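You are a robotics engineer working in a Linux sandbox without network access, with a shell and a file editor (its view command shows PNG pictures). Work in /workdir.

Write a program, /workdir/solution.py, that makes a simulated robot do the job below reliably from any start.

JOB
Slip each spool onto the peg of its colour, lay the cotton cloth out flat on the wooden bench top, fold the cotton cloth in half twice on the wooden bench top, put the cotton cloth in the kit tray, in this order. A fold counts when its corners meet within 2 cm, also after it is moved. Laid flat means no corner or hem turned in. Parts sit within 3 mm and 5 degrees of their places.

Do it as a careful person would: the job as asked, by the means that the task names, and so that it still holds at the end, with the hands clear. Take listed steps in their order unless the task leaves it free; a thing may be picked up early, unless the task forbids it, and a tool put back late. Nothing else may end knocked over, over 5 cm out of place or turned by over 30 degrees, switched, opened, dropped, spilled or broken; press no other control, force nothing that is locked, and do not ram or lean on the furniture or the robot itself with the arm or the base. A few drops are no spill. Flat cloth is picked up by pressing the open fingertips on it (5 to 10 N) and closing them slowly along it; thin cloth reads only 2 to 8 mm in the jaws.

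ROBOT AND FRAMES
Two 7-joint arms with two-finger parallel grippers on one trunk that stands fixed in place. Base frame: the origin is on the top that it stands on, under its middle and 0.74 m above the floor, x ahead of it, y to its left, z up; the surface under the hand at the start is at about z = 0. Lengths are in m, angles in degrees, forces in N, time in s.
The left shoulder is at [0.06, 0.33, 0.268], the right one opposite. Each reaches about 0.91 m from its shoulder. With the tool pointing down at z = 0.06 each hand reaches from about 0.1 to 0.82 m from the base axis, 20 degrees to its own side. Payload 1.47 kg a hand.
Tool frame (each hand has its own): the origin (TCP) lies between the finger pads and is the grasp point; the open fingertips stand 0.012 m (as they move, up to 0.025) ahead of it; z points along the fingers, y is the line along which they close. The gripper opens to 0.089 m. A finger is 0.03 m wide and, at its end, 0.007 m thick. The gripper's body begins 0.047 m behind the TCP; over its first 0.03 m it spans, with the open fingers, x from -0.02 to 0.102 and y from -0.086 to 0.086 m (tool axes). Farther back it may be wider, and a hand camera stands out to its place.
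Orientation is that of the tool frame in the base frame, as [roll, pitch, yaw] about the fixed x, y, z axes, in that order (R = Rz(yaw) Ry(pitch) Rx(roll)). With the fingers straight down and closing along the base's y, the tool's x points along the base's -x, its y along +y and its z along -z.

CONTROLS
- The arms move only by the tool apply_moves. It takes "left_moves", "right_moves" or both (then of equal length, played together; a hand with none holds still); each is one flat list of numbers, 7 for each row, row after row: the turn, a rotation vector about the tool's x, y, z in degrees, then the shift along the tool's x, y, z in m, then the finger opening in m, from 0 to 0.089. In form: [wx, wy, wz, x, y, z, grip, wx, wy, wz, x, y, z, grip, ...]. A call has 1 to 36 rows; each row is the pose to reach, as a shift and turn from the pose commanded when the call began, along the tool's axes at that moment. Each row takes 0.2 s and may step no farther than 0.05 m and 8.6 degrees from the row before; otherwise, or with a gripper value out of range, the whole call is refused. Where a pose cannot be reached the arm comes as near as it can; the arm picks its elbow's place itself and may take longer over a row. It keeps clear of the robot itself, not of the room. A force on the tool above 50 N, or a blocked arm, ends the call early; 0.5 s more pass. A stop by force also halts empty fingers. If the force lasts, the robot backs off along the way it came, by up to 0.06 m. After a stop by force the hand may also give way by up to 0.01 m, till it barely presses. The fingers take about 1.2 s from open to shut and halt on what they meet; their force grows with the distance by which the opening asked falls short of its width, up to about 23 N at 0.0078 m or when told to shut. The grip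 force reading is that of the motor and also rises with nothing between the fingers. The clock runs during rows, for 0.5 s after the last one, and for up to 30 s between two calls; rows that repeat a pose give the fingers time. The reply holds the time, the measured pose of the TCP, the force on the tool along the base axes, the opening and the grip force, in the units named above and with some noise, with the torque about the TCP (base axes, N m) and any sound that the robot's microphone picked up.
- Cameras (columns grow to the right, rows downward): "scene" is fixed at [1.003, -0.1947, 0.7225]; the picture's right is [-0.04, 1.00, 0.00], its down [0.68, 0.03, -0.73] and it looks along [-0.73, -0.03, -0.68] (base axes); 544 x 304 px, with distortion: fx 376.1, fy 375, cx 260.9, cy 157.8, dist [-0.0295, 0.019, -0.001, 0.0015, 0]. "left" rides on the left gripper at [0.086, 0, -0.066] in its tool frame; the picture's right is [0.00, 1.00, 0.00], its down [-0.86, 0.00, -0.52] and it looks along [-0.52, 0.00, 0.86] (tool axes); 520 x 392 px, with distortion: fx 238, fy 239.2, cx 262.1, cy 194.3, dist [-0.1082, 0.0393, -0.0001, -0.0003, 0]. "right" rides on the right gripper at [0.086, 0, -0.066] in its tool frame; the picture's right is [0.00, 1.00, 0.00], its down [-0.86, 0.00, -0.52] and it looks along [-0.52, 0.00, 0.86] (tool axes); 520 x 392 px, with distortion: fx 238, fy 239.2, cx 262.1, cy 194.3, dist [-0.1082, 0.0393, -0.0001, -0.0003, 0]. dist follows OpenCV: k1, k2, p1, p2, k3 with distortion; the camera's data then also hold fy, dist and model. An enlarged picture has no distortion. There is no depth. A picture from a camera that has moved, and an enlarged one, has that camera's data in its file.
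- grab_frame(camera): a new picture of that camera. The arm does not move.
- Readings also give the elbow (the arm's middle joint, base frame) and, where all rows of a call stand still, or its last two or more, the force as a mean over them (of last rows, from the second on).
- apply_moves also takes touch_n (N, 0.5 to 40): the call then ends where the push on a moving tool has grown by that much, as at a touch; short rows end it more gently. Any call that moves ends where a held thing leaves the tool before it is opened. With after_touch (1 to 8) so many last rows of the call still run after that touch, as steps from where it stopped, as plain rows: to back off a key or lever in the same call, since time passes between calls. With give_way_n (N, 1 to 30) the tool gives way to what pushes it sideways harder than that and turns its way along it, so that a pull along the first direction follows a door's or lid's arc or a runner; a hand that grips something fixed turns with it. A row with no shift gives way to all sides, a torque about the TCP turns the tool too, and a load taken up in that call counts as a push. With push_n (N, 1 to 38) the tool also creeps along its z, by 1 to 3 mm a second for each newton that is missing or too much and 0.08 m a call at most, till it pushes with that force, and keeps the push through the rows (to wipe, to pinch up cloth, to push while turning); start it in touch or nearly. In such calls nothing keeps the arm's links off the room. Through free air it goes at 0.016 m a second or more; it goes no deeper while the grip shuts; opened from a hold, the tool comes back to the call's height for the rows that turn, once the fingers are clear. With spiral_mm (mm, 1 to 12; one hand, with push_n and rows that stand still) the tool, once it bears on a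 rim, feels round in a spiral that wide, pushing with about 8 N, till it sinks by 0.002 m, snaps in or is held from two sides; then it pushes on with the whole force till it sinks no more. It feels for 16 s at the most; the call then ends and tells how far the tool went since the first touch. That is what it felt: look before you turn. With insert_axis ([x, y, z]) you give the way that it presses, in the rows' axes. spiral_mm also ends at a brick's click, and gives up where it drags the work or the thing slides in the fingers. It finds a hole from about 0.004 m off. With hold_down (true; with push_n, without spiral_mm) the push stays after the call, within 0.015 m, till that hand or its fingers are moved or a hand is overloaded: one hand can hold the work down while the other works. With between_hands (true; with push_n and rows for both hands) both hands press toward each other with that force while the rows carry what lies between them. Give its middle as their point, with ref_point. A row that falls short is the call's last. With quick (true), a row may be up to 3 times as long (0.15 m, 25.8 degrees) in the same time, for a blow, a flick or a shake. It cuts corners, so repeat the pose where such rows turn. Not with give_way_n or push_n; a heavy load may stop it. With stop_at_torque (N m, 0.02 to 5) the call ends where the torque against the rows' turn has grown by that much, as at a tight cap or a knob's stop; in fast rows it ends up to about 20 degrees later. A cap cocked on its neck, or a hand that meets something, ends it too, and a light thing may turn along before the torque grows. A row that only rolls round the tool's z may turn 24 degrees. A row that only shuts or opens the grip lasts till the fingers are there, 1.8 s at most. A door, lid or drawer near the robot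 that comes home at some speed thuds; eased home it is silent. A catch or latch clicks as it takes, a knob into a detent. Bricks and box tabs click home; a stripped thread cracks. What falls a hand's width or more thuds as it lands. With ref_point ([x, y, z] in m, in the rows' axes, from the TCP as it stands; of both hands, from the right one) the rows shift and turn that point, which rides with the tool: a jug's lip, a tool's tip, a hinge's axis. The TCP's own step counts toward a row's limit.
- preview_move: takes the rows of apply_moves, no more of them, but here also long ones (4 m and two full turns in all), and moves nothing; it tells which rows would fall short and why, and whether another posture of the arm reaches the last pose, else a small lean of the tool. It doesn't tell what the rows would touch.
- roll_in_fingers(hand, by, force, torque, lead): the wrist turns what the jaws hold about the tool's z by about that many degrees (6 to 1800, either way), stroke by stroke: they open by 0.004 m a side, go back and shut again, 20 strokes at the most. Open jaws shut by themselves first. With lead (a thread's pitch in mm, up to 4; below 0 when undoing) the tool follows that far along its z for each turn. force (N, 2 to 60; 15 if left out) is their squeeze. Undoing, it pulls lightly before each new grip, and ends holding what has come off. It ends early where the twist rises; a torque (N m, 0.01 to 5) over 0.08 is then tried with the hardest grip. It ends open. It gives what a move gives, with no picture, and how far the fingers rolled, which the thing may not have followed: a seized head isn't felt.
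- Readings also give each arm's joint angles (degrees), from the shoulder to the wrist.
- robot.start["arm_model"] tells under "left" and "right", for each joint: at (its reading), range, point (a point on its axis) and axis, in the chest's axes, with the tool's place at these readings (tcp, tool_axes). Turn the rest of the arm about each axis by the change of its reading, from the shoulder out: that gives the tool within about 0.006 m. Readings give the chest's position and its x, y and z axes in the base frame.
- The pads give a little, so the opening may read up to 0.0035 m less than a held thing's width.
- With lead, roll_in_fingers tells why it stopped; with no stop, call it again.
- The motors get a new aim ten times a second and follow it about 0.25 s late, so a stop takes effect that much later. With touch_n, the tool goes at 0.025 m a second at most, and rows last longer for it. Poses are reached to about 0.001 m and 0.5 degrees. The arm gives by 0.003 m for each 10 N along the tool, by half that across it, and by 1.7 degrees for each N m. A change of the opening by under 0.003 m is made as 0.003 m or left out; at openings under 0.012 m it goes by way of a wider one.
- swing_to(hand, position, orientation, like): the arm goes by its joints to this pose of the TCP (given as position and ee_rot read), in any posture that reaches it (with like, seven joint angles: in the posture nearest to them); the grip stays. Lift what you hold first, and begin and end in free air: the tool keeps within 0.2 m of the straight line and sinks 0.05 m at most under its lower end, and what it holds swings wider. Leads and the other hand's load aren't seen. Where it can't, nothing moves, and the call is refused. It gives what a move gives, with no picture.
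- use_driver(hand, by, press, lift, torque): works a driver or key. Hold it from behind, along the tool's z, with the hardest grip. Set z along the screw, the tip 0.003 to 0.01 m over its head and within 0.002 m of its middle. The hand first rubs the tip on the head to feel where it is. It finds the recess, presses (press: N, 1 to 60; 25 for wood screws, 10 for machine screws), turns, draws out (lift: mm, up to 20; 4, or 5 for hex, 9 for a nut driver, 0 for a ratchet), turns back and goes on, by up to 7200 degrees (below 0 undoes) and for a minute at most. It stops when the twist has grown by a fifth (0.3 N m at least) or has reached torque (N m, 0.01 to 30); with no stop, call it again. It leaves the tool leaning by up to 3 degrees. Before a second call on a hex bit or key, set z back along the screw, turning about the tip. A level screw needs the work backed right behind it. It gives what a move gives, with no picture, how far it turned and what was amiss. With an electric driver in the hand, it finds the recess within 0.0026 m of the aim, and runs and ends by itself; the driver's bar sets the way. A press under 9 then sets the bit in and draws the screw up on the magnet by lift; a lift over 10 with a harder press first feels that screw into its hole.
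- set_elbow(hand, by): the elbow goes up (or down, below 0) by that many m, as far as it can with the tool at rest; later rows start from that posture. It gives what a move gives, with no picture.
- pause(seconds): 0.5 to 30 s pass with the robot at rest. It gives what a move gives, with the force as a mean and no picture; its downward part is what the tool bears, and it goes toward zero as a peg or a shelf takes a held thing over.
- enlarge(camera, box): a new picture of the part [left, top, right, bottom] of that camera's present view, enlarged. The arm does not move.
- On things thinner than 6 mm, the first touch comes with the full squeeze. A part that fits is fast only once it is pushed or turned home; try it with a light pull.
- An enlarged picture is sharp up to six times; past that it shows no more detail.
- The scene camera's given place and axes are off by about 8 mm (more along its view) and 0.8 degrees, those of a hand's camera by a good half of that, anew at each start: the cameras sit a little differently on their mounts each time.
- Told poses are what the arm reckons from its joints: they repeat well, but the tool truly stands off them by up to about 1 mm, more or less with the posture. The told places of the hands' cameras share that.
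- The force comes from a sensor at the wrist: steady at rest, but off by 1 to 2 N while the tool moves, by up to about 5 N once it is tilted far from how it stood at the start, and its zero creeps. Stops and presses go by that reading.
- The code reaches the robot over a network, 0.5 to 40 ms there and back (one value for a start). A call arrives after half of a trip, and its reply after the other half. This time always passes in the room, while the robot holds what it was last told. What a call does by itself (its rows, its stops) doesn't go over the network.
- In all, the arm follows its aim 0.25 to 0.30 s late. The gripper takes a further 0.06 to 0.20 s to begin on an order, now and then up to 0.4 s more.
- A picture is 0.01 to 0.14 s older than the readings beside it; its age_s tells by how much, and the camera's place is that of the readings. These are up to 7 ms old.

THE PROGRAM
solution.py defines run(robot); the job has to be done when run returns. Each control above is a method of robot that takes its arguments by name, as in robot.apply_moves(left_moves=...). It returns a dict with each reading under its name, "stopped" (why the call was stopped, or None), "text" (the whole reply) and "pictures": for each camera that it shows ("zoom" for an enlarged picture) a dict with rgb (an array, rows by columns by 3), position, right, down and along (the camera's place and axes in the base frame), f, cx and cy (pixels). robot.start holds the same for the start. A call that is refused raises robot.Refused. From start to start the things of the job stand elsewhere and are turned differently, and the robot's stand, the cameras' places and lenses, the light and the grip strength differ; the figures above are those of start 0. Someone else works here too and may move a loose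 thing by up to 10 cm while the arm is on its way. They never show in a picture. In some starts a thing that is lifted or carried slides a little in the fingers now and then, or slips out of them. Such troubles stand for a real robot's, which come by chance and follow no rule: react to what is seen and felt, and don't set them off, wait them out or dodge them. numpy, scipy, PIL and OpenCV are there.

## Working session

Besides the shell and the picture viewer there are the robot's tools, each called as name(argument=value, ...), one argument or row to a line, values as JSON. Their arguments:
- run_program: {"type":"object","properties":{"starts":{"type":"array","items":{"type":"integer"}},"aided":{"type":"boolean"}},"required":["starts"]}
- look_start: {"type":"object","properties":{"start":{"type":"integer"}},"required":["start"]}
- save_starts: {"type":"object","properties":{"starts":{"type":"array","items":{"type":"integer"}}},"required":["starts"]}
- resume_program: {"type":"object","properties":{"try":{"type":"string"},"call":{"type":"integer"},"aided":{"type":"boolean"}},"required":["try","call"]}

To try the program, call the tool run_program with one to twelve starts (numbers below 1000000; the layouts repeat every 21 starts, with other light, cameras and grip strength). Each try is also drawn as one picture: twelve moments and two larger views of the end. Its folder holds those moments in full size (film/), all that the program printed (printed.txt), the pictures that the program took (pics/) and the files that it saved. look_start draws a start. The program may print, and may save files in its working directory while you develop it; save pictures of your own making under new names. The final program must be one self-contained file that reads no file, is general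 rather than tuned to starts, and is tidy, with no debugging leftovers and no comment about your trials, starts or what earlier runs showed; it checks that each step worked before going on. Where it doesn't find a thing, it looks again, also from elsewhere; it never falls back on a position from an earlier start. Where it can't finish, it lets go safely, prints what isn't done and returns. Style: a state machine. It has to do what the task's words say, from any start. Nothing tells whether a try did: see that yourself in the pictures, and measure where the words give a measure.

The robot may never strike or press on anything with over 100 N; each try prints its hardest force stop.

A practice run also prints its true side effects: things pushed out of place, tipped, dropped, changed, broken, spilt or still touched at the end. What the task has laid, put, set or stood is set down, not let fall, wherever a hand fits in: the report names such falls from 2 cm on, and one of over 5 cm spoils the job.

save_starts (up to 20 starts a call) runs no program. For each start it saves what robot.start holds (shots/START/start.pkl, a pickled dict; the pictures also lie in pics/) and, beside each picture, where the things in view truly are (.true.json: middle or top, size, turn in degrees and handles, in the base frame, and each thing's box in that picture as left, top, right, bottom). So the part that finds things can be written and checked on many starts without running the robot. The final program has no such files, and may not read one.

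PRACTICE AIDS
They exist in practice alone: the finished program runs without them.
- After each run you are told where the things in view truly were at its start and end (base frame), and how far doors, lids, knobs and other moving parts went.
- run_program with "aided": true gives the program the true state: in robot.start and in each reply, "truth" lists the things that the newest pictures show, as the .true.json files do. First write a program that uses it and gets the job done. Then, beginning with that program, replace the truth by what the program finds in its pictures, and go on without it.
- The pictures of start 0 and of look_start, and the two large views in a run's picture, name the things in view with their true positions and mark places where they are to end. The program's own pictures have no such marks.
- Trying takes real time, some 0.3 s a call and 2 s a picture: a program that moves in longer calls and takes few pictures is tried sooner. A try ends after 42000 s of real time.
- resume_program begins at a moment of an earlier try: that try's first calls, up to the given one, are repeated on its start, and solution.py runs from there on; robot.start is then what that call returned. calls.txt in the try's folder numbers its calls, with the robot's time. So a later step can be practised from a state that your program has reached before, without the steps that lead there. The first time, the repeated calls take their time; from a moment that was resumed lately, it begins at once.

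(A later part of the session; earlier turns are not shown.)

View /workdir/dev/v.png

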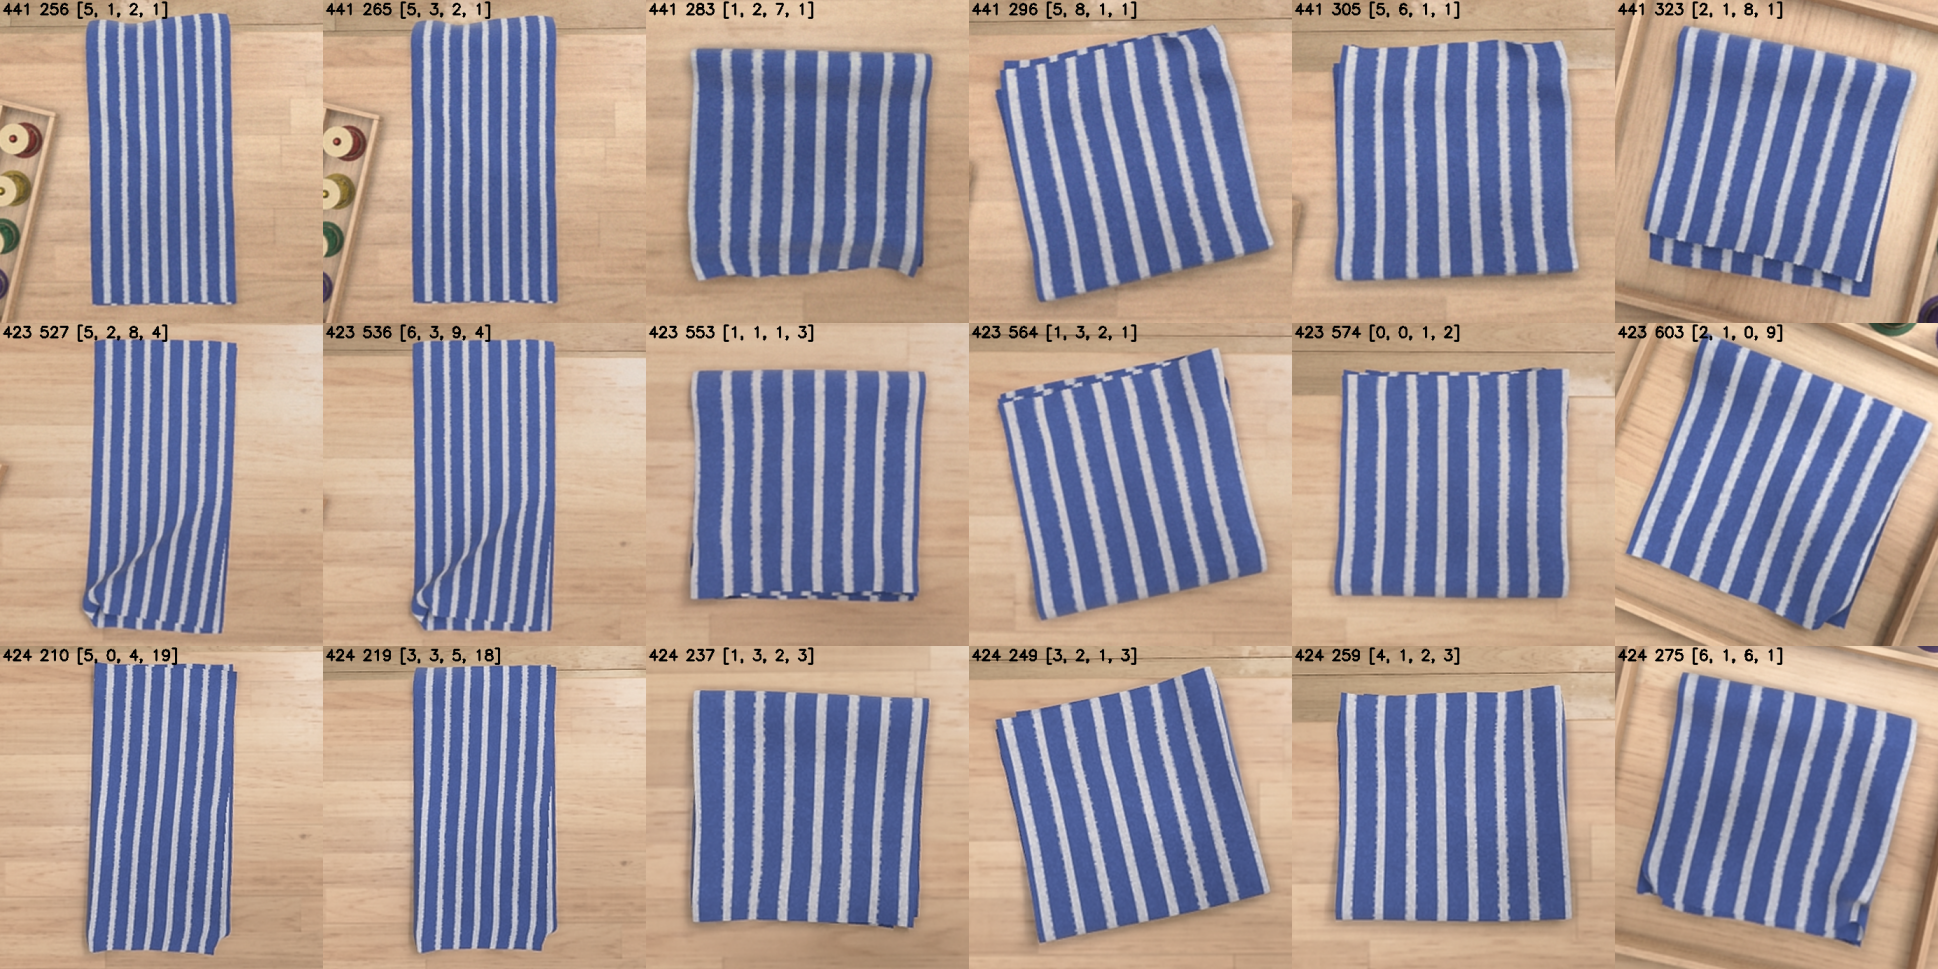

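```bash
cd /workdir; wc -l src/*.py; cat src/i_job.py
```

```text
   470 src/a_arms.py
   241 src/b_sight.py
   153 src/c_kit.py
   168 src/d_outline.py
   162 src/e_bench.py
   171 src/f_spools.py
   364 src/g_cloth.py
   287 src/h_folds.py
   150 src/i_job.py
  2166 total


# ---------------------------------------------------------------- the state machine

class Job:
    """Each state is a method that returns the name of the next state; a step with the cloth returns nothing and is followed by 'inspect'."""
    LIMITS = dict(survey=3, mount_spools=16, feel_edge=6, inspect=160, spread=45, haul=40, smooth=16, fold_once=8, bring_out=24,
                  fold_twice=8, turn_round=6, stow=6, finish=2)
    SHAPES = dict(spread=((0.34, 0.38), (0.342, 0.38), 0.014), flat=((0.342, 0.38), (0.342, 0.38), 0.009),
                  puckered=((0.338, 0.38), (0.342, 0.38), 0.014), strip=((0.165, 0.186), (0.34, 0.364), 0.02),
                  packet=((0.16, 0.19), (0.16, 0.192), 0.0095), stowed=((0.13, 0.195), (0.155, 0.205), 0.025))
    FOLDED = 'strip', 'packet', 'stowed'
    PATIENCE = 8

    def __init__(self, robot):
        self.rig = Rig(robot)
        self.place = Workplace(self.rig)
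        self.fingers = Fingers(self.rig, self.place)
        self.spreading, self.brink = (part(self.rig, self.place, self.fingers) for part in (Spreading, Brink))
        self.folding, self.stowing = (part(self.rig, self.place, self.fingers, self.brink) for part in (Folding, Stowing))
        self.visits = collections.Counter()
        self.cloth = self.corners = self.ends = None
        self.form, self.failures, self.steps = 'spread', 0, []
        self.done = dict.fromkeys(('spools on their pegs', 'cloth laid quite flat', 'cloth folded twice', 'cloth in the tray'), False)

    def survey(self):
        self.place.survey(aside=0.03 * (self.visits['survey'] - 1))
        return 'mount_spools'

    def mount_spools(self):
        """A spool in a tight place is moved first; one that lies toppled in the open is stood up last."""
        tray = self.place.see_spools(wide=self.visits['mount_spools'] > 3)
        self.done['spools on their pegs'] = not tray.empty()
        if not tray.empty():
            return 'feel_edge'
        spools, cramped = Spools(self.rig, self.place), tray.cramped()
        if cramped:
            spools.lift_out(cramped[self.visits['mount_spools'] % len(cramped)])
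        elif tray.loose:
            while tray.loose:
                spools.mount(tray.loose.pop(0))
        elif tray.toppled:
            spools.stand_up(tray.toppled[0])
        else:
            raise Trouble('a spool is not in view')
        return 'mount_spools'

    def feel_edge(self):
        self.place.feel_front()
        return 'inspect'

    def inspect(self):
        """Looks at the cloth, checks that it has the form that the step before was to give it, and picks the next step.

        A corner that further layings do not open is taken for a curl, which smoothing has to remove.
        """
        self.cloth = self.place.see_cloth(0.17 if self.form in ('packet', 'stowed') else 0.25, 0 if self.spreading.laid else None)
        self.place.mind_tray()
        tray, folded = self.place.tray, self.form in self.FOLDED
        overhangs, inside = self.cloth.outline[:, 0].max() > self.rig.front - 0.003, tray.holds(self.cloth.outline)
        if self.form == 'packet' and tray.distance(self.cloth.centre) < 0.04:
            self.form = 'stowed'
        short, long, fault = self.SHAPES[self.form]
        curl = 0.005 * np.clip(self.spreading.stale, 0, 2) * (self.form == 'spread')
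        self.corners = self.cloth.rectangle(short, long, fault + curl, droop=0.02 * (overhangs and folded))
        if self.corners is None or self.failures >= 3 or self.form == 'stowed' and not inside:
            if folded:
                self.spreading.expect_layers()
            self.form, self.corners = 'spread', None
        self.done.update({'cloth folded twice': self.form in ('packet', 'stowed'), 'cloth in the tray': inside})
        if self.form == 'stowed':
            return 'finish'
        return self.after_folding() if self.form in self.FOLDED else self.before_folding(overhangs)

    def before_folding(self, overhangs):
        self.done['cloth laid quite flat'] = self.cloth.rectangle(*self.SHAPES['flat']) is not None
        if overhangs and self.failures < 2 and self.steps[-2:] != ['haul'] * 2 and max(self.spreading.hauls(self.cloth).values()) > -0.03:
            return 'haul'
        return 'spread' if self.corners is None else 'smooth' if self.form == 'spread' else 'fold_once'

    def after_folding(self):
        self.ends = self.brink.ends(self.corners, SIZE if self.form == 'strip' else SIZE / 2)
        if self.steps[-1] == 'fold_twice':
            return 'turn_round'
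        if not self.brink.ready(*self.ends, tries=self.steps[-2:].count('bring_out')):
            return 'bring_out'
        return 'fold_twice' if self.form == 'strip' else 'stow'

    def spread(self):
        self.spreading.spread(self.cloth, skip=self.failures % 3)

    def haul(self):
        self.spreading.haul(self.cloth)

    def smooth(self):
        """A small pucker that outlasts many layings and smoothings is put up with."""
        self.spreading.smooth(self.corners, singly=self.failures > 0)
        self.form = 'flat' if self.visits['smooth'] <= 6 else 'puckered'

    def fold_once(self):
        self.folding.first(self.corners)
        self.form = 'strip'

    def bring_out(self):
        self.brink.bring(*self.ends)

    def fold_twice(self):
        self.folding.second(*self.ends)
        self.form = 'packet'

    def turn_round(self):
        self.stowing.turn_round(*self.ends)

    def stow(self):
        self.stowing.stow(self.ends[1])

    def finish(self):
        self.rig.reach({hand: self.place.parked(hand) for hand in HANDS})
        return 'end'

    def recover(self, state):
        """Lets go of what is held, and returns the state to go on with."""
        early = state in ('survey', 'mount_spools', 'feel_edge')
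        with contextlib.suppress(Trouble):
            if early:
                self.rig.rise(HANDS, 0.13)
            else:
                self.failures += 1
                self.fingers.let_go(self.spreading.home())
        return state if early or state == 'finish' else 'inspect'

    def run(self):
        state = 'survey'
        while self.visits[state] < self.LIMITS.get(state, 0) and self.failures < self.PATIENCE:
            self.visits[state] += 1
            try:
                following = getattr(self, state)()
                if following is None:
                    self.steps.append(state)
                    self.failures = 0
                state = following or 'inspect'
            except Trouble as trouble:
                print(f'{state}: {trouble}')
                state = self.recover(state)
        missing = [part for part, done in self.done.items() if not done]
        print('Not done: ' + ', '.join(missing) if missing else 'The job is done.')


def run(robot):
    Job(robot).run()
```

```bash
cd /workdir; cat src/h_folds.py
```

```text
# ---------------------------------------------------------------- folding and stowing

def ends_of(corners):
    """The rear and the front corners of a rectangle, each as a dict by hand."""
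    pairs = min((np.roll(corners, k, axis=0) for k in range(4)), key=lambda c: unit(c[0] + c[1] - c[2] - c[3])[0]).reshape(2, 2, 2)
    return [dict(zip(('right', 'left'), sorted(pair, key=lambda corner: corner[1]))) for pair in pairs]


def sideways(tips, z, heading=90, tilt=52, roll=0, toe=0, **more):
    """Waypoints for tilted hands that point at each other, `heading` running from the right one to the left one.

    Without roll, one finger of each lies above the other, and the cameras are on the side where the held cloth trails.
    Tilt and toe may be given for each hand.
    """
    ways = {}
    for h, tilt, toe in zip(HANDS, np.broadcast_to(tilt, 2), np.broadcast_to(toe, 2)):
        yaw, lean = heading - 90 - SIDE[h] * (roll + toe), tilt * towards(heading - 90 - SIDE[h] * (90 + toe))
        ways[h] = dict(p=[*tips[h], z] - finger_reach(0) * tool_axes(yaw, *lean)[:, 2], yaw=yaw, lean=lean, **more)
    return ways


def held(span, setting, **more):
    """Waypoints for hands that hold an edge of the cloth between them: its middle, its heading, the roll, two tilts and two toes."""
    x, y, z, heading, roll, *angles = setting
    tips = {h: [x, y] + SIDE[h] * towards(heading) * span / 2 for h in HANDS}
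    return sideways(tips, z, heading, angles[:2], roll, angles[2:], grip=0.0, **more)


class Brink:
    """Layers of cloth stay in register if they are clamped by their faces, so their end is slid out over the bench's front edge."""
    FINGER_LINE = 0.021
    DEEP = 0.022
    TOE = 6
    JAWS, JAMMED = 0.08, 0.006

    def __init__(self, rig, place, fingers):
        self.rig, self.place, self.fingers = rig, place, fingers
        self.sides = dict.fromkeys(HANDS, 0.0)

    def stick_out(self, corner):
        return corner[0] - self.rig.front

    @staticmethod
    def wanted(length):
        """How far a cloth folded to this length is to stick out. Of four layers, the shortest ends further back than of two."""
        return 0.025 if length > 0.75 * SIZE else 0.028

    def ends(self, corners, length):
        """The rear and front corners of a cloth of about this length. Those that droop over the edge are placed as if they did not."""
        rear, front = ends_of(corners)
        for h in HANDS:
            seen = dist(front[h], rear[h])
            if self.stick_out(front[h]) < 0.003:
                self.sides[h] = seen
            known = self.sides[h] if abs(self.sides[h] - length) < 0.02 else length + 0.002
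            front[h] = rear[h] + unit(front[h] - rear[h]) * max(seen, known)
        return rear, front

    def ready(self, rear, front, tries):
        """Whether both corners stick out far enough, and not too far. An end that stays slanted is accepted after a few tries."""
        errors = [self.stick_out(front[h]) - self.wanted(dist(front[h], rear[h])) for h in HANDS]
        return min(errors) > -0.005 - 0.001 * tries and max(errors) < 0.007 + 0.005 * tries

    def ideal(self, lane, length):
        """The rear and front corners of a cloth folded to this length, with its end sticking out."""
        x = self.rig.front + self.wanted(length)
        return [{h: np.array([x - back, lane + SIDE[h] * SIZE / 4]) for h in HANDS} for back in (length, 0)]

    def bring(self, rear, front):
        """Slides the folded cloth till its front end sticks out evenly."""
        end, length = middle_of(front), dist(middle_of(front), middle_of(rear))
        run = unit(end - middle_of(rear) + length * perp(unit(front['right'] - front['left'])))
        out, inset = self.stick_out(end), max(0.065, self.stick_out(end) + 0.035)
        spot = end - inset * run
        slant = abs((front['left'] - front['right']) @ run)
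        shift = self.wanted(length) + max(slant / 2 - 0.003, 0) - out + inset * (run[0] - 1)
        for hand, yaw in itertools.product(HANDS[::-1], (180, 90, 270)):
            way = dict(tip=[*spot, 0.012], yaw=yaw + bearing(run), lean=(0, 0), grip=OPEN)
            if self.fingers.slide({hand: way}, {hand: [dict(by=[shift, 0, 0], yaw=yaw, step=0.006, rows=4)]}):
                self.place.cloth_at = self.place.cloth_at + [shift, 0]
                return
        raise Trouble('the end of the cloth is out of reach')

    def tips(self, front):
        return {h: np.array([self.rig.front + self.FINGER_LINE, front[h][1] - SIDE[h] * self.DEEP]) for h in HANDS}

    def stages(self, front):
        """The waypoints for clamping these corners: hover, slip the fingers over them, shut.

        As far as the reach allows, the fingers go in deep at first, and the lower ones sweep outwards as they rise, to unbend a corner that droops.
        """
        def at(out, aside, z, grip=self.JAWS, optional=False, **more):
            shifts = {h: np.array([out, SIDE[h] * aside]) * (spare[h] if optional else 1) for h in HANDS}
            return sideways({h: tips[h] + shifts[h] for h in HANDS}, z, toe=self.TOE, grip=grip, **more)

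        tips = self.tips(front)
        spare = {h: max(1 - self.place.strain(h, tips[h], 0, 0.775) / 0.023, 0) for h in HANDS}
        enter = in_turn(at(0.015, 0.035, -0.01), at(0.003, 0.028, -0.01, step=0.01), at(0, -0.032, -0.01, optional=True, step=0.013))
        return at(0.025, 0.04, 0.073), enter, in_turn(at(0.009, 0, 0.003, 0.03, optional=True, rows=6), at(0, 0, 0.003, 0.0))

    def clamp(self, front, *stages):
        """Clamps these corners, if the stages can follow. Returns whether it did."""
        rig = self.rig
        hover, enter, shut = self.stages(front)
        if not rig.reach(hover, enter, shut, *stages):
            return False
        try:
            rig.go(enter, touch_n=12)
            self.fingers.carry(shut)
            if max(map(rig.width, HANDS)) > self.JAMMED:
                raise Trouble('a corner is doubled up between the fingers')
        except Trouble:
            rig.move({h: [dict(grip=self.JAWS), enter[h][0], hover[h]] for h in HANDS})
            raise
        return True

    def allows(self, front, *stages):
        hover, *more = self.stages(front)
        state = self.rig.stance(hover)
        return bool(state and self.rig.can(*more, *stages, state=state))

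    @staticmethod
    def release(heading, out, up):
        """Opens the fingers and draws the lower ones out from under the cloth."""
        return {h: [dict(grip=0.018), dict(by=[*(out * SIDE[h] * towards(heading)), up], step=0.01), dict(by=[0, 0, 0.065])] for h in HANDS}


class Folding:
    """The two folds."""
    DRAW_DOWN = [(0.235, 0.195, 0), (0.145, 0.168, 0), (0.085, 0.125, 3), (0.015, 0.048, 10), (0, 0.028, 10)]
    TURN_OVER = [(0.003, 0.012), (0.06, 0.024), (0.2, 0.065), (0.35, 0.114), (0.5, 0.162),
                 (0.56, 0.162), (0.7, 0.117), (0.82, 0.079), (0.94, 0.04), (1, 0.0195)]
    SLUMP = 0.004

    def __init__(self, rig, place, fingers, brink):
        self.rig, self.place, self.fingers, self.brink = rig, place, fingers, brink

    def first(self, corners):
        """Pinches the cloth up along its middle line and draws the hanging halves onto the bench, to lie square to its front edge.

        If it can be done, the front half goes underneath: its corners curl downwards and so do not catch on the bench.
        """
        rig, fingers = self.rig, self.fingers
        middles = (corners + np.roll(corners, 1, axis=0)) / 2
        lines = sorted(((middles[k], middles[k - 2]) for k in range(4)), key=lambda ends: (ends[0] - ends[1]) @ [1, -2])
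        lanes = list(itertools.islice(filter(self.workable, self.place.lanes(SIZE + 0.012, SIZE / 4 + 0.01)), 3))
        off = both(dict(grip=0.02), dict(by=[0, 0.035, 0.008], rows=3), dict(z=0.12, lean=(0, 0), ease=True))
        for left, right in lines[:3]:
            across, middle, span = unit(left - right), (left + right) / 2, dist(left, right) - 0.032
            heading = bearing(across) % 360
            stances = fingers.stances({h: fingers.grips(h, middle + SIDE[h] * across * span / 2, heading + 90, 0.045) for h in HANDS})
            for slant, lane, ways in itertools.product((0, 25, 35), lanes, stances):
                centre = np.array([rig.front - 0.012 - SIZE / 2, lane])
                lift, lay = self.draw_down(middle, heading, span - 0.003, {h: ways[h]['yaw'] - heading for h in HANDS}, centre, slant)
                if rig.reach(fingers.hover(ways), fingers.descent(ways), lift, lay, off):
                    fingers.pinch(ways, {h: -0.004 * SIDE[h] * across for h in HANDS})
                    fingers.carry(lift)
                    fingers.carry(lay)
                    rig.move(off)
                    self.place.cloth_at = centre
                    return
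        raise Trouble('there is no way to make the first fold')

    def draw_down(self, middle, heading, span, yaws, centre, slant):
        """One stage that lifts the middle line and turns it square to the front edge, and one that lays the halves down to the left.

        With a slant, the left hand keeps its wrist away from the right arm.
        """
        def at(to_go):
            return centre + [0, SIZE / 4 - 0.01 - to_go]

        start, top = at(self.DRAW_DOWN[0][0]), self.DRAW_DOWN[0][1] + 0.015
        lift = [abreast(middle + (start - middle) * share ** 2, heading + (180 - heading) * share, span, top, yaws, grip=0.0, step=0.028, ease=True)
                for share in np.linspace(0, 1, 2 + int(abs(180 - heading) / 15))]
        lay = [abreast(at(to_go), 180, span, z, yaws, lean=(0, -lean), step=0.022, ease=True, rows=1 if k else 5)
               for k, (to_go, z, lean) in enumerate(self.DRAW_DOWN)]
        for step in lift[1:] + lay[:-2] if slant else ():
            step['left']['lean'] = 0, -slant
        return in_turn(*lift), in_turn(*lay)

    def workable(self, lane):
        """Whether the second fold can be made in this lane, even if the cloth lies a little off."""
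        ends = (self.brink.ideal(lane + off, SIZE + 0.008) for off in (-0.012, 0.012))
        return all(any(self.brink.allows(front, *stages) for stages in self.turn_overs(rear, front)) for rear, front in ends)

    def turn_overs(self, rear, front):
        """Ways to turn the clamped end over onto the rear end and let go of it."""
        brink = self.brink
        first = brink.tips(front)
        last = {h: rear[h] + [brink.stick_out(front[h]) - brink.FINGER_LINE, -SIDE[h] * (brink.DEEP + 0.003)] for h in HANDS}
        for bulge, tilt in itertools.product((12, 0), (48, 42, 36)):
            path = [sideways({h: first[h] + k * (last[h] - first[h]) for h in HANDS}, z, tilt=52 + bulge * np.sin(np.pi * k) + (tilt - 52) * k,
                             roll=180 * k, toe=brink.TOE * (1 - k), grip=0.0, step=0.018) for k, z in self.TURN_OVER]
            yield in_turn(*path), brink.release(90, 0.035, 0.013)

    def dragged(self, corner):
        """How far forward this corner of the lower half has been dragged, as the right hand sees it shortly before landing."""
        return np.clip(rear_edge(self.place.eyes.wide('right'), corner) - corner[0], 0.0, 0.022)

    def second(self, rear, front):
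        for path, release in self.turn_overs(rear, front):
            if self.brink.clamp(front, path, release):
                self.fingers.carry({h: own[:-2] for h, own in path.items()})
                landings = [{h: [dict(way, by=[shift, 0, 0]) for way in own[-2:]] for h, own in path.items()}
                            for shift in (self.SLUMP + self.dragged(rear['right']), self.SLUMP, 0)]
                self.fingers.carry(next((landing for landing in landings if self.rig.can(landing, release)), landings[-1]))
                self.rig.move(release)
                self.place.cloth_at = middle_of(rear) + [SIZE / 4, 0]
                return
        raise Trouble('there is no way to make the second fold')


class Stowing:
    """Turns the folded cloth so that its open end sticks out, clamps all layers there, and lays it in the tray."""
    LIFT = [(0.001, 0.012, 0, 52, Brink.TOE), (0.01, 0.024, 8, 52, Brink.TOE), (0.08, 0.11, 50, 58, 0), (0.15, 0.19, 90, 60, 0)]
    LAY = [(0.19, 0.24), (0.19, 0.18), (0.15, 0.135), (0.1, 0.1), (0.05, 0.065), (0.015, 0.04), (0, 0.025)]
    LAG = 13

    def __init__(self, rig, place, fingers, brink):
        self.rig, self.place, self.fingers, self.brink = rig, place, fingers, brink

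    def workable(self, lane):
        """Whether the cloth can be taken to the tray from this lane, even if it lies a little off."""
        brink = self.brink
        fronts = (brink.ideal(lane + off, SIZE / 2)[1] for off in (-0.01, 0.01))
        return all(brink.allows(front) and any(brink.allows(front, *stages) for stages in self.journeys(front)) for front in fronts)

    def turn_round(self, rear, front):
        rig, centre = self.rig, (middle_of(rear) + middle_of(front)) / 2
        askew = bearing(middle_of(front) - middle_of(rear))
        for lane in filter(self.workable, self.place.lanes(SIZE / 2 + 0.012, SIZE / 4 + 0.01, centre[1])[:10]):
            pivot = np.array([rig.front - 0.155, self.place.lanes(0.29, 0.13, lane)[0]])
            end = np.array([rig.front - SIZE / 4 - 0.005, lane])
            for hand, sense in itertools.product(HANDS[::-1], (1, -1)):
                yaw = 90 * round(rig.arm[hand].azimuth(pivot) / 90) + 180 - 90 * sense
                way = dict(tip=[*centre, 0.014], yaw=yaw + askew, lean=(0, 0), grip=OPEN)
                path = [dict(by=[*(pivot - centre), 0], yaw=yaw, step=0.009), *(dict(yaw=yaw + sense * (turn + self.LAG), rows=10) for turn in (55, 118, 180)),
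                        dict(by=[*(end - pivot), 0], step=0.008)]
                if self.fingers.slide({hand: way}, {hand: path}):
                    self.place.cloth_at = end
                    return
        raise Trouble('there is no way to turn the folded cloth round')

    def layings(self, span):
        """Ways to lay the hanging cloth in the large compartment, as the first and the last setting of the hands.

        The squarest and most central come first; the later ones leave the right hand more room.
        """
        rig, tray, (run, height) = self.rig, self.place.tray, self.LAY[0]
        square = (bearing(tray.along) - 45) % 90 + 45
        headings = sorted((abs(askew) / 6 + abs(axis + askew - 90) / 30, axis + askew)
                          for axis in (square - 90, square, square + 90) for askew in (0, 8, -8, 15, -15))
        bays = tray.bay + np.array([[0, 0], [0.016, -0.008], [-0.008, -0.018], [0.026, -0.016]])
        for bay, (_, heading), (roll, rolled) in itertools.product(bays, headings[:7], ((140, 180), (90, 0))):
            start, end = (bay + (SIZE / 4 - 0.008 - to_go) * towards(heading - 90 + rolled) for to_go in (run, 0))
            lasts = (np.array([*end, self.LAY[-1][1], heading, rolled, left, right, 0, 0]) for right in (24, 32, 42) for left in (46, 34))
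            for last in itertools.islice((last for last in lasts if rig.stance(held(span, last), spare=0.004)), 4):
                left, right = last[5:7]
                firsts = (np.array([*start, height, heading, roll, *angles])
                          for angles in ((left, right, 0, 0), (left, 50, 0, 20), (left, 40, 0, -25), (left, 55, 0, -45), (60, 50, 30, 20)))
                for first in itertools.islice((first for first in firsts if rig.stance(held(span, first), spare=0.01)), 2):
                    yield first, last

    def journeys(self, front):
        """Ways to carry the clamped cloth to the tray, lay it down and let go of it."""
        tips, (run, height) = self.brink.tips(front), self.LAY[0]
        (x, y), span = middle_of(tips), dist(*tips.values()) - 0.006
        lift = [[x - back, y, z, 90, roll, tilt, tilt, toe, toe] for back, z, roll, tilt, toe in self.LIFT]
        for first, last in self.layings(span):
            top = np.array([*lift[-1][:2], height, 90, first[4], 52, 52, 0, 0])
            over = [top + np.r_[[k] * 5, [min(2 * k, 1)] * 4] * (first - top) for k in np.linspace(0, 1, 5)]
            lay = [np.insert(np.delete(last + to_go / run * (first - last), 2), 2, z) for to_go, z in self.LAY]
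            yield (in_turn(*(held(span, setting, step=0.021) for setting in lift + over)),
                   in_turn(*(held(span, setting, step=0.016, rows=1 if k else 6) for k, setting in enumerate(lay))),
                   self.brink.release(last[3], 0.027, 0.027))

    def stow(self, front):
        for journey, lay, release in self.journeys(front):
            if self.brink.clamp(front, journey, lay, release):
                self.fingers.carry(journey)
                self.place.cloth_at = self.place.tray.bay
                self.fingers.carry(lay)
                self.rig.move(release)
                return
        raise Trouble('there is no way to carry the cloth to the tray')
```

```bash
cd /workdir; cat src/d_outline.py
```

```text
# ---------------------------------------------------------------- finding the cloth

BLUE = (-0.35, 0.62)
SIZE = 0.355

Corner = collections.namedtuple('Corner', 'place index inward onward clean')
Corner.__doc__ = """A point of the outline, with the directions of the outline before and after it, both leading away from it."""


def fit_line(points):
    """A point and a direction; strays count little."""
    line = cv2.fitLine((points * 1000).astype(np.float32), cv2.DIST_FAIR, 1.0, 0.01, 0.01).ravel().astype(float)
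    return line[2:] / 1000, line[:2] * np.sign(line[:2] @ (points[-1] - points[0]) + 1e-12)


def crossing(first, second):
    (a, u), (b, v) = first, second
    return a + u * ((b - a) @ perp(v)) / (u @ perp(v))


def cloth_mask(chart, view):
    """Where blue cloth and its white stripes are, and where the picture shows nothing of the bench.

    Glaring wood looks white too, so what is overexposed or wider than a stripe counts as cloth only where other cloth lies around it.
    """
    rgb, inside = view.sample(chart.points, 0.003)
    rgb = blur(rgb, 0.6)
    red, blue = np.moveaxis(tint(rgb), -1, 0)
    dyed = opened((blue - red > 0.68) & (red < -0.15) & (blue > 0.35), 1)
    black = opened((rgb[..., 2] < 0.45) & ~dyed, 0.004 / chart.step)
    near = cv2.dilate(dyed.astype(np.uint8), disc(0.014 / chart.step)) > 0
    overexposed = rgb * view.wood > 246
    glare = overexposed[..., 0] | opened((blue - red > 0.2) & (rgb[..., 1] > 1.1) & ~dyed, 0.008 / chart.step)
    mask = near & ~black & ((blue - red > 0.3) & (red < -0.08) & (blue > 0.1) | overexposed[..., 2])
    mask &= closed(opened(mask & ~glare, 1), 0.018 / chart.step)
    return rgb, opened(mask, 1).astype(np.uint8), ~inside | black


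class Cloth:
    """The cloth as seen from above: its outline (anticlockwise, a point each millimetre) and the run of its stripes."""

    def __init__(self, view, centre, half):
        self.view, self.chart = view, Chart(centre, half, max(0.001, half / 350))
        rgb, mask, hidden = cloth_mask(self.chart, view)
        contours = cv2.findContours(mask, cv2.RETR_EXTERNAL, cv2.CHAIN_APPROX_NONE)[0]
        contour = max(contours, key=cv2.contourArea, default=np.zeros((1, 1, 2), np.int32))
        self.area = cv2.contourArea(contour) * self.chart.step ** 2
        if self.area < 0.004:
            raise Trouble('the cloth is not in view')
        self.mask = cv2.drawContours(np.zeros_like(mask), [contour], -1, 1, -1)
        self.centre = self.chart.points[self.mask > 0].mean(0)
        line = ndimage.gaussian_filter1d(self.chart.place(contour[::-1, 0]), 1.2, axis=0, mode='wrap')
        run = np.r_[0, np.cumsum(np.linalg.norm(np.diff(line, axis=0), axis=1))]
        self.outline = np.array([np.interp(np.arange(0, run[-1], 0.001), run, axis) for axis in line.T]).T
        hidden = cv2.dilate(np.pad(hidden[1:-1, 1:-1], 1, constant_values=True).astype(np.uint8), disc(4))
        self.cut = self.chart.read(hidden, self.outline) > 0
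        self.white = blur(np.log(rgb[..., 0] / rgb[..., 2]), 0.8)
        down, right = np.gradient(self.white)
        core = cv2.erode(self.mask, disc(0.0055 / self.chart.step))
        self.flow = np.array([down ** 2 - right ** 2, -2 * down * right, down ** 2 + right ** 2]) * core

    def along(self, first, last):
        return self.outline[np.arange(first, last, np.sign(last - first)) % len(self.outline)]

    def inner(self, inset):
        """The points of the cloth that are this far within its outline."""
        return self.chart.points[cv2.erode(self.mask, disc(inset / self.chart.step)) > 0]

    def stripes(self, centre, radius):
        """The direction of the stripes near this place, and how well they agree on it (0 to 1)."""
        near = cv2.circle(np.zeros_like(self.mask), np.round(self.chart.pixel(centre)).astype(int), int(radius / self.chart.step), 1, -1)
        flow = self.flow[:, near > 0].sum(1)
        return towards(bearing(flow) / 2), np.hypot(*flow[:2]) / (flow[2] + 1e-9)

    def corners(self):
        """The points where the outline turns. A clean one is square, with straight edges and stripes along one of them."""
        before, after = (np.roll(self.outline, k, axis=0) - self.outline for k in (20, -20))
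        angle = np.degrees(np.arctan2(after[:, 0] * before[:, 1] - after[:, 1] * before[:, 0], np.sum(after * before, axis=1))) % 360
        found = []
        for i in np.flatnonzero((angle < 140) & (angle == ndimage.minimum_filter1d(angle, 31, mode='wrap'))):
            if self.cut[np.arange(i - 25, i + 25) % len(self.cut)].any():
                continue
            arms = [self.along(i + 5 * way, i + 42 * way) for way in (-1, 1)]
            lines = [fit_line(arm) for arm in arms]
            (_, inward), (_, onward) = lines
            crooked = max(np.std((arm - point) @ perp(way)) for arm, (point, way) in zip(arms, lines))
            run, even = self.stripes(self.outline[i] + 0.022 * (inward + onward), 0.02)
            askew = min(abs(run @ inward), abs(run @ onward))
            clean = even * np.exp(-(inward @ onward / 0.35) ** 2 - (crooked / 0.002) ** 2 - (askew / 0.35) ** 2)
            place = crossing(*lines) if clean > 0.4 else self.outline[i]
            found.append(Corner(place, i, inward, onward, float(clean)))
        return found

    def hems(self):
        """Pairs of corners that may end one hem, as (worth, first, second). Stripes meet a hem squarely or run along it."""
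        count = len(self.outline)
        tangent = np.roll(self.outline, -5, axis=0) - np.roll(self.outline, 5, axis=0)
        doubled = 2 * np.arctan2(tangent[:, 1], tangent[:, 0])
        flow = [self.chart.read(blur(part, 0.005 / self.chart.step), self.outline) for part in self.flow]
        square = -(flow[0] * np.cos(doubled) + flow[1] * np.sin(doubled)) / (flow[2] + 1e-9)
        found, whole = [], SIZE * 1000
        for a, b in itertools.permutations(self.corners(), 2):
            arc = np.arange(a.index, a.index + (b.index - a.index) % count) % count
            if dist(a.place, b.place) > 0.11:
                across = np.sum(square[arc]) / whole
                length = 0.6 * np.exp(-((len(arc) - whole) / 30) ** 2) - 0.6 * max(len(arc) - 380, 0) / 100
                found.append((a.clean + b.clean + max(1.3 * across, -across) + length, a, b))
        return found

    def frame(self):
        """The four straight edges nearest to the outline: their crossings (anticlockwise), and how far the outline falls short of each."""
        box = cv2.boxPoints(cv2.minAreaRect((self.outline * 1000).astype(np.float32))) / 1000
        nearest = sorted(np.linalg.norm(self.outline - corner, axis=1).argmin() for corner in box)
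        lines = []
        for first, last in zip(nearest, nearest[1:] + [nearest[0] + len(self.outline)]):
            if last - first < 40:
                return None
            lines.append(fit_line(self.along(first + 10, last - 10)))
        if any(abs(lines[k - 1][1] @ lines[k][1]) > 0.5 for k in range(4)):
            return None
        corners = np.array([crossing(lines[k - 1], lines[k]) for k in range(4)])
        return corners, np.array([np.linalg.norm(self.outline - corner, axis=1).min() for corner in corners])

    def flawed_hems(self):
        """The hems of a nearly flat cloth, as (worth, first, second): the more of their corners is missing, the more they are worth."""
        places, gaps = self.frame() or ([], [])
        corners = []
        for k, (place, gap) in enumerate(zip(places, gaps)):
            inward, onward = unit(places[k - 1] - place), unit(places[k - 3] - place)
            corners.append(Corner(place + 0.6 * gap * unit(inward + onward), k, inward, onward, 1.0))
        return [(60 * (gaps[k - 1] + gaps[k]), corners[k - 1], corners[k]) for k in range(len(corners))]

    def rectangle(self, short, long, fault, droop=0.0):
        """The corners (anticlockwise), if the outline keeps within `fault` of a rectangle whose sides lie in these ranges.

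        An end that droops may make the sides look shorter and less straight.
        """
        frame = self.frame()
        if frame is None or self.cut.any():
            return None
        corners, gaps = frame
        sides = np.roll(corners, 1, axis=0) - corners
        lengths = np.sort(np.linalg.norm(sides, axis=1))
        fits = short[0] - droop <= lengths[0] and lengths[1] <= short[1] and long[0] - droop <= lengths[2] and lengths[3] <= long[1]
        astray = np.min([np.abs((self.outline - corner) @ perp(unit(side))) for corner, side in zip(corners, sides)], axis=0)
        return corners if fits and max(gaps.max(), astray.max()) <= fault + droop / 4 else None


def hanging_depths(view, left, right):
    """How far down the cloth hangs at each of a row of places between these two fingertips."""
    places, step = np.linspace(left[:2], right[:2], 100), 0.003
    heights = np.arange(left[2], 0.0, -step)
    rgb = blur(view.sample(np.broadcast_to(places, (len(heights), *places.shape)), heights[:, None])[0], 1)
    red, green, blue = np.moveaxis(rgb * view.wood, -1, 0)
    dyed = closed((blue > 1.12 * red) & (blue > 1.06 * green) | (blue > 0.95 * red) & (rgb[..., 1] < 0.8), 7)
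    blobs = ndimage.label(dyed)[0]
    cloth = dyed & (blobs == np.bincount(blobs.ravel(), dyed.ravel()).argmax())
    return (cloth * (left[2] + step - heights[:, None])).max(0)


def rear_edge(view, near):
    """The x of the cloth's rear edge, a little to the left of this corner."""
    chart = Chart(near + [0.008, 0.02], [0.022, 0.012], 0.001)
    rgb = view.sample(chart.points, 0.0)[0]
    covered = (rgb[..., 2] > 1.5 * rgb[..., 0]).mean(0) > 0.4
    return chart.points[0, covered.argmax(), 0] if covered.any() else near[0]
```

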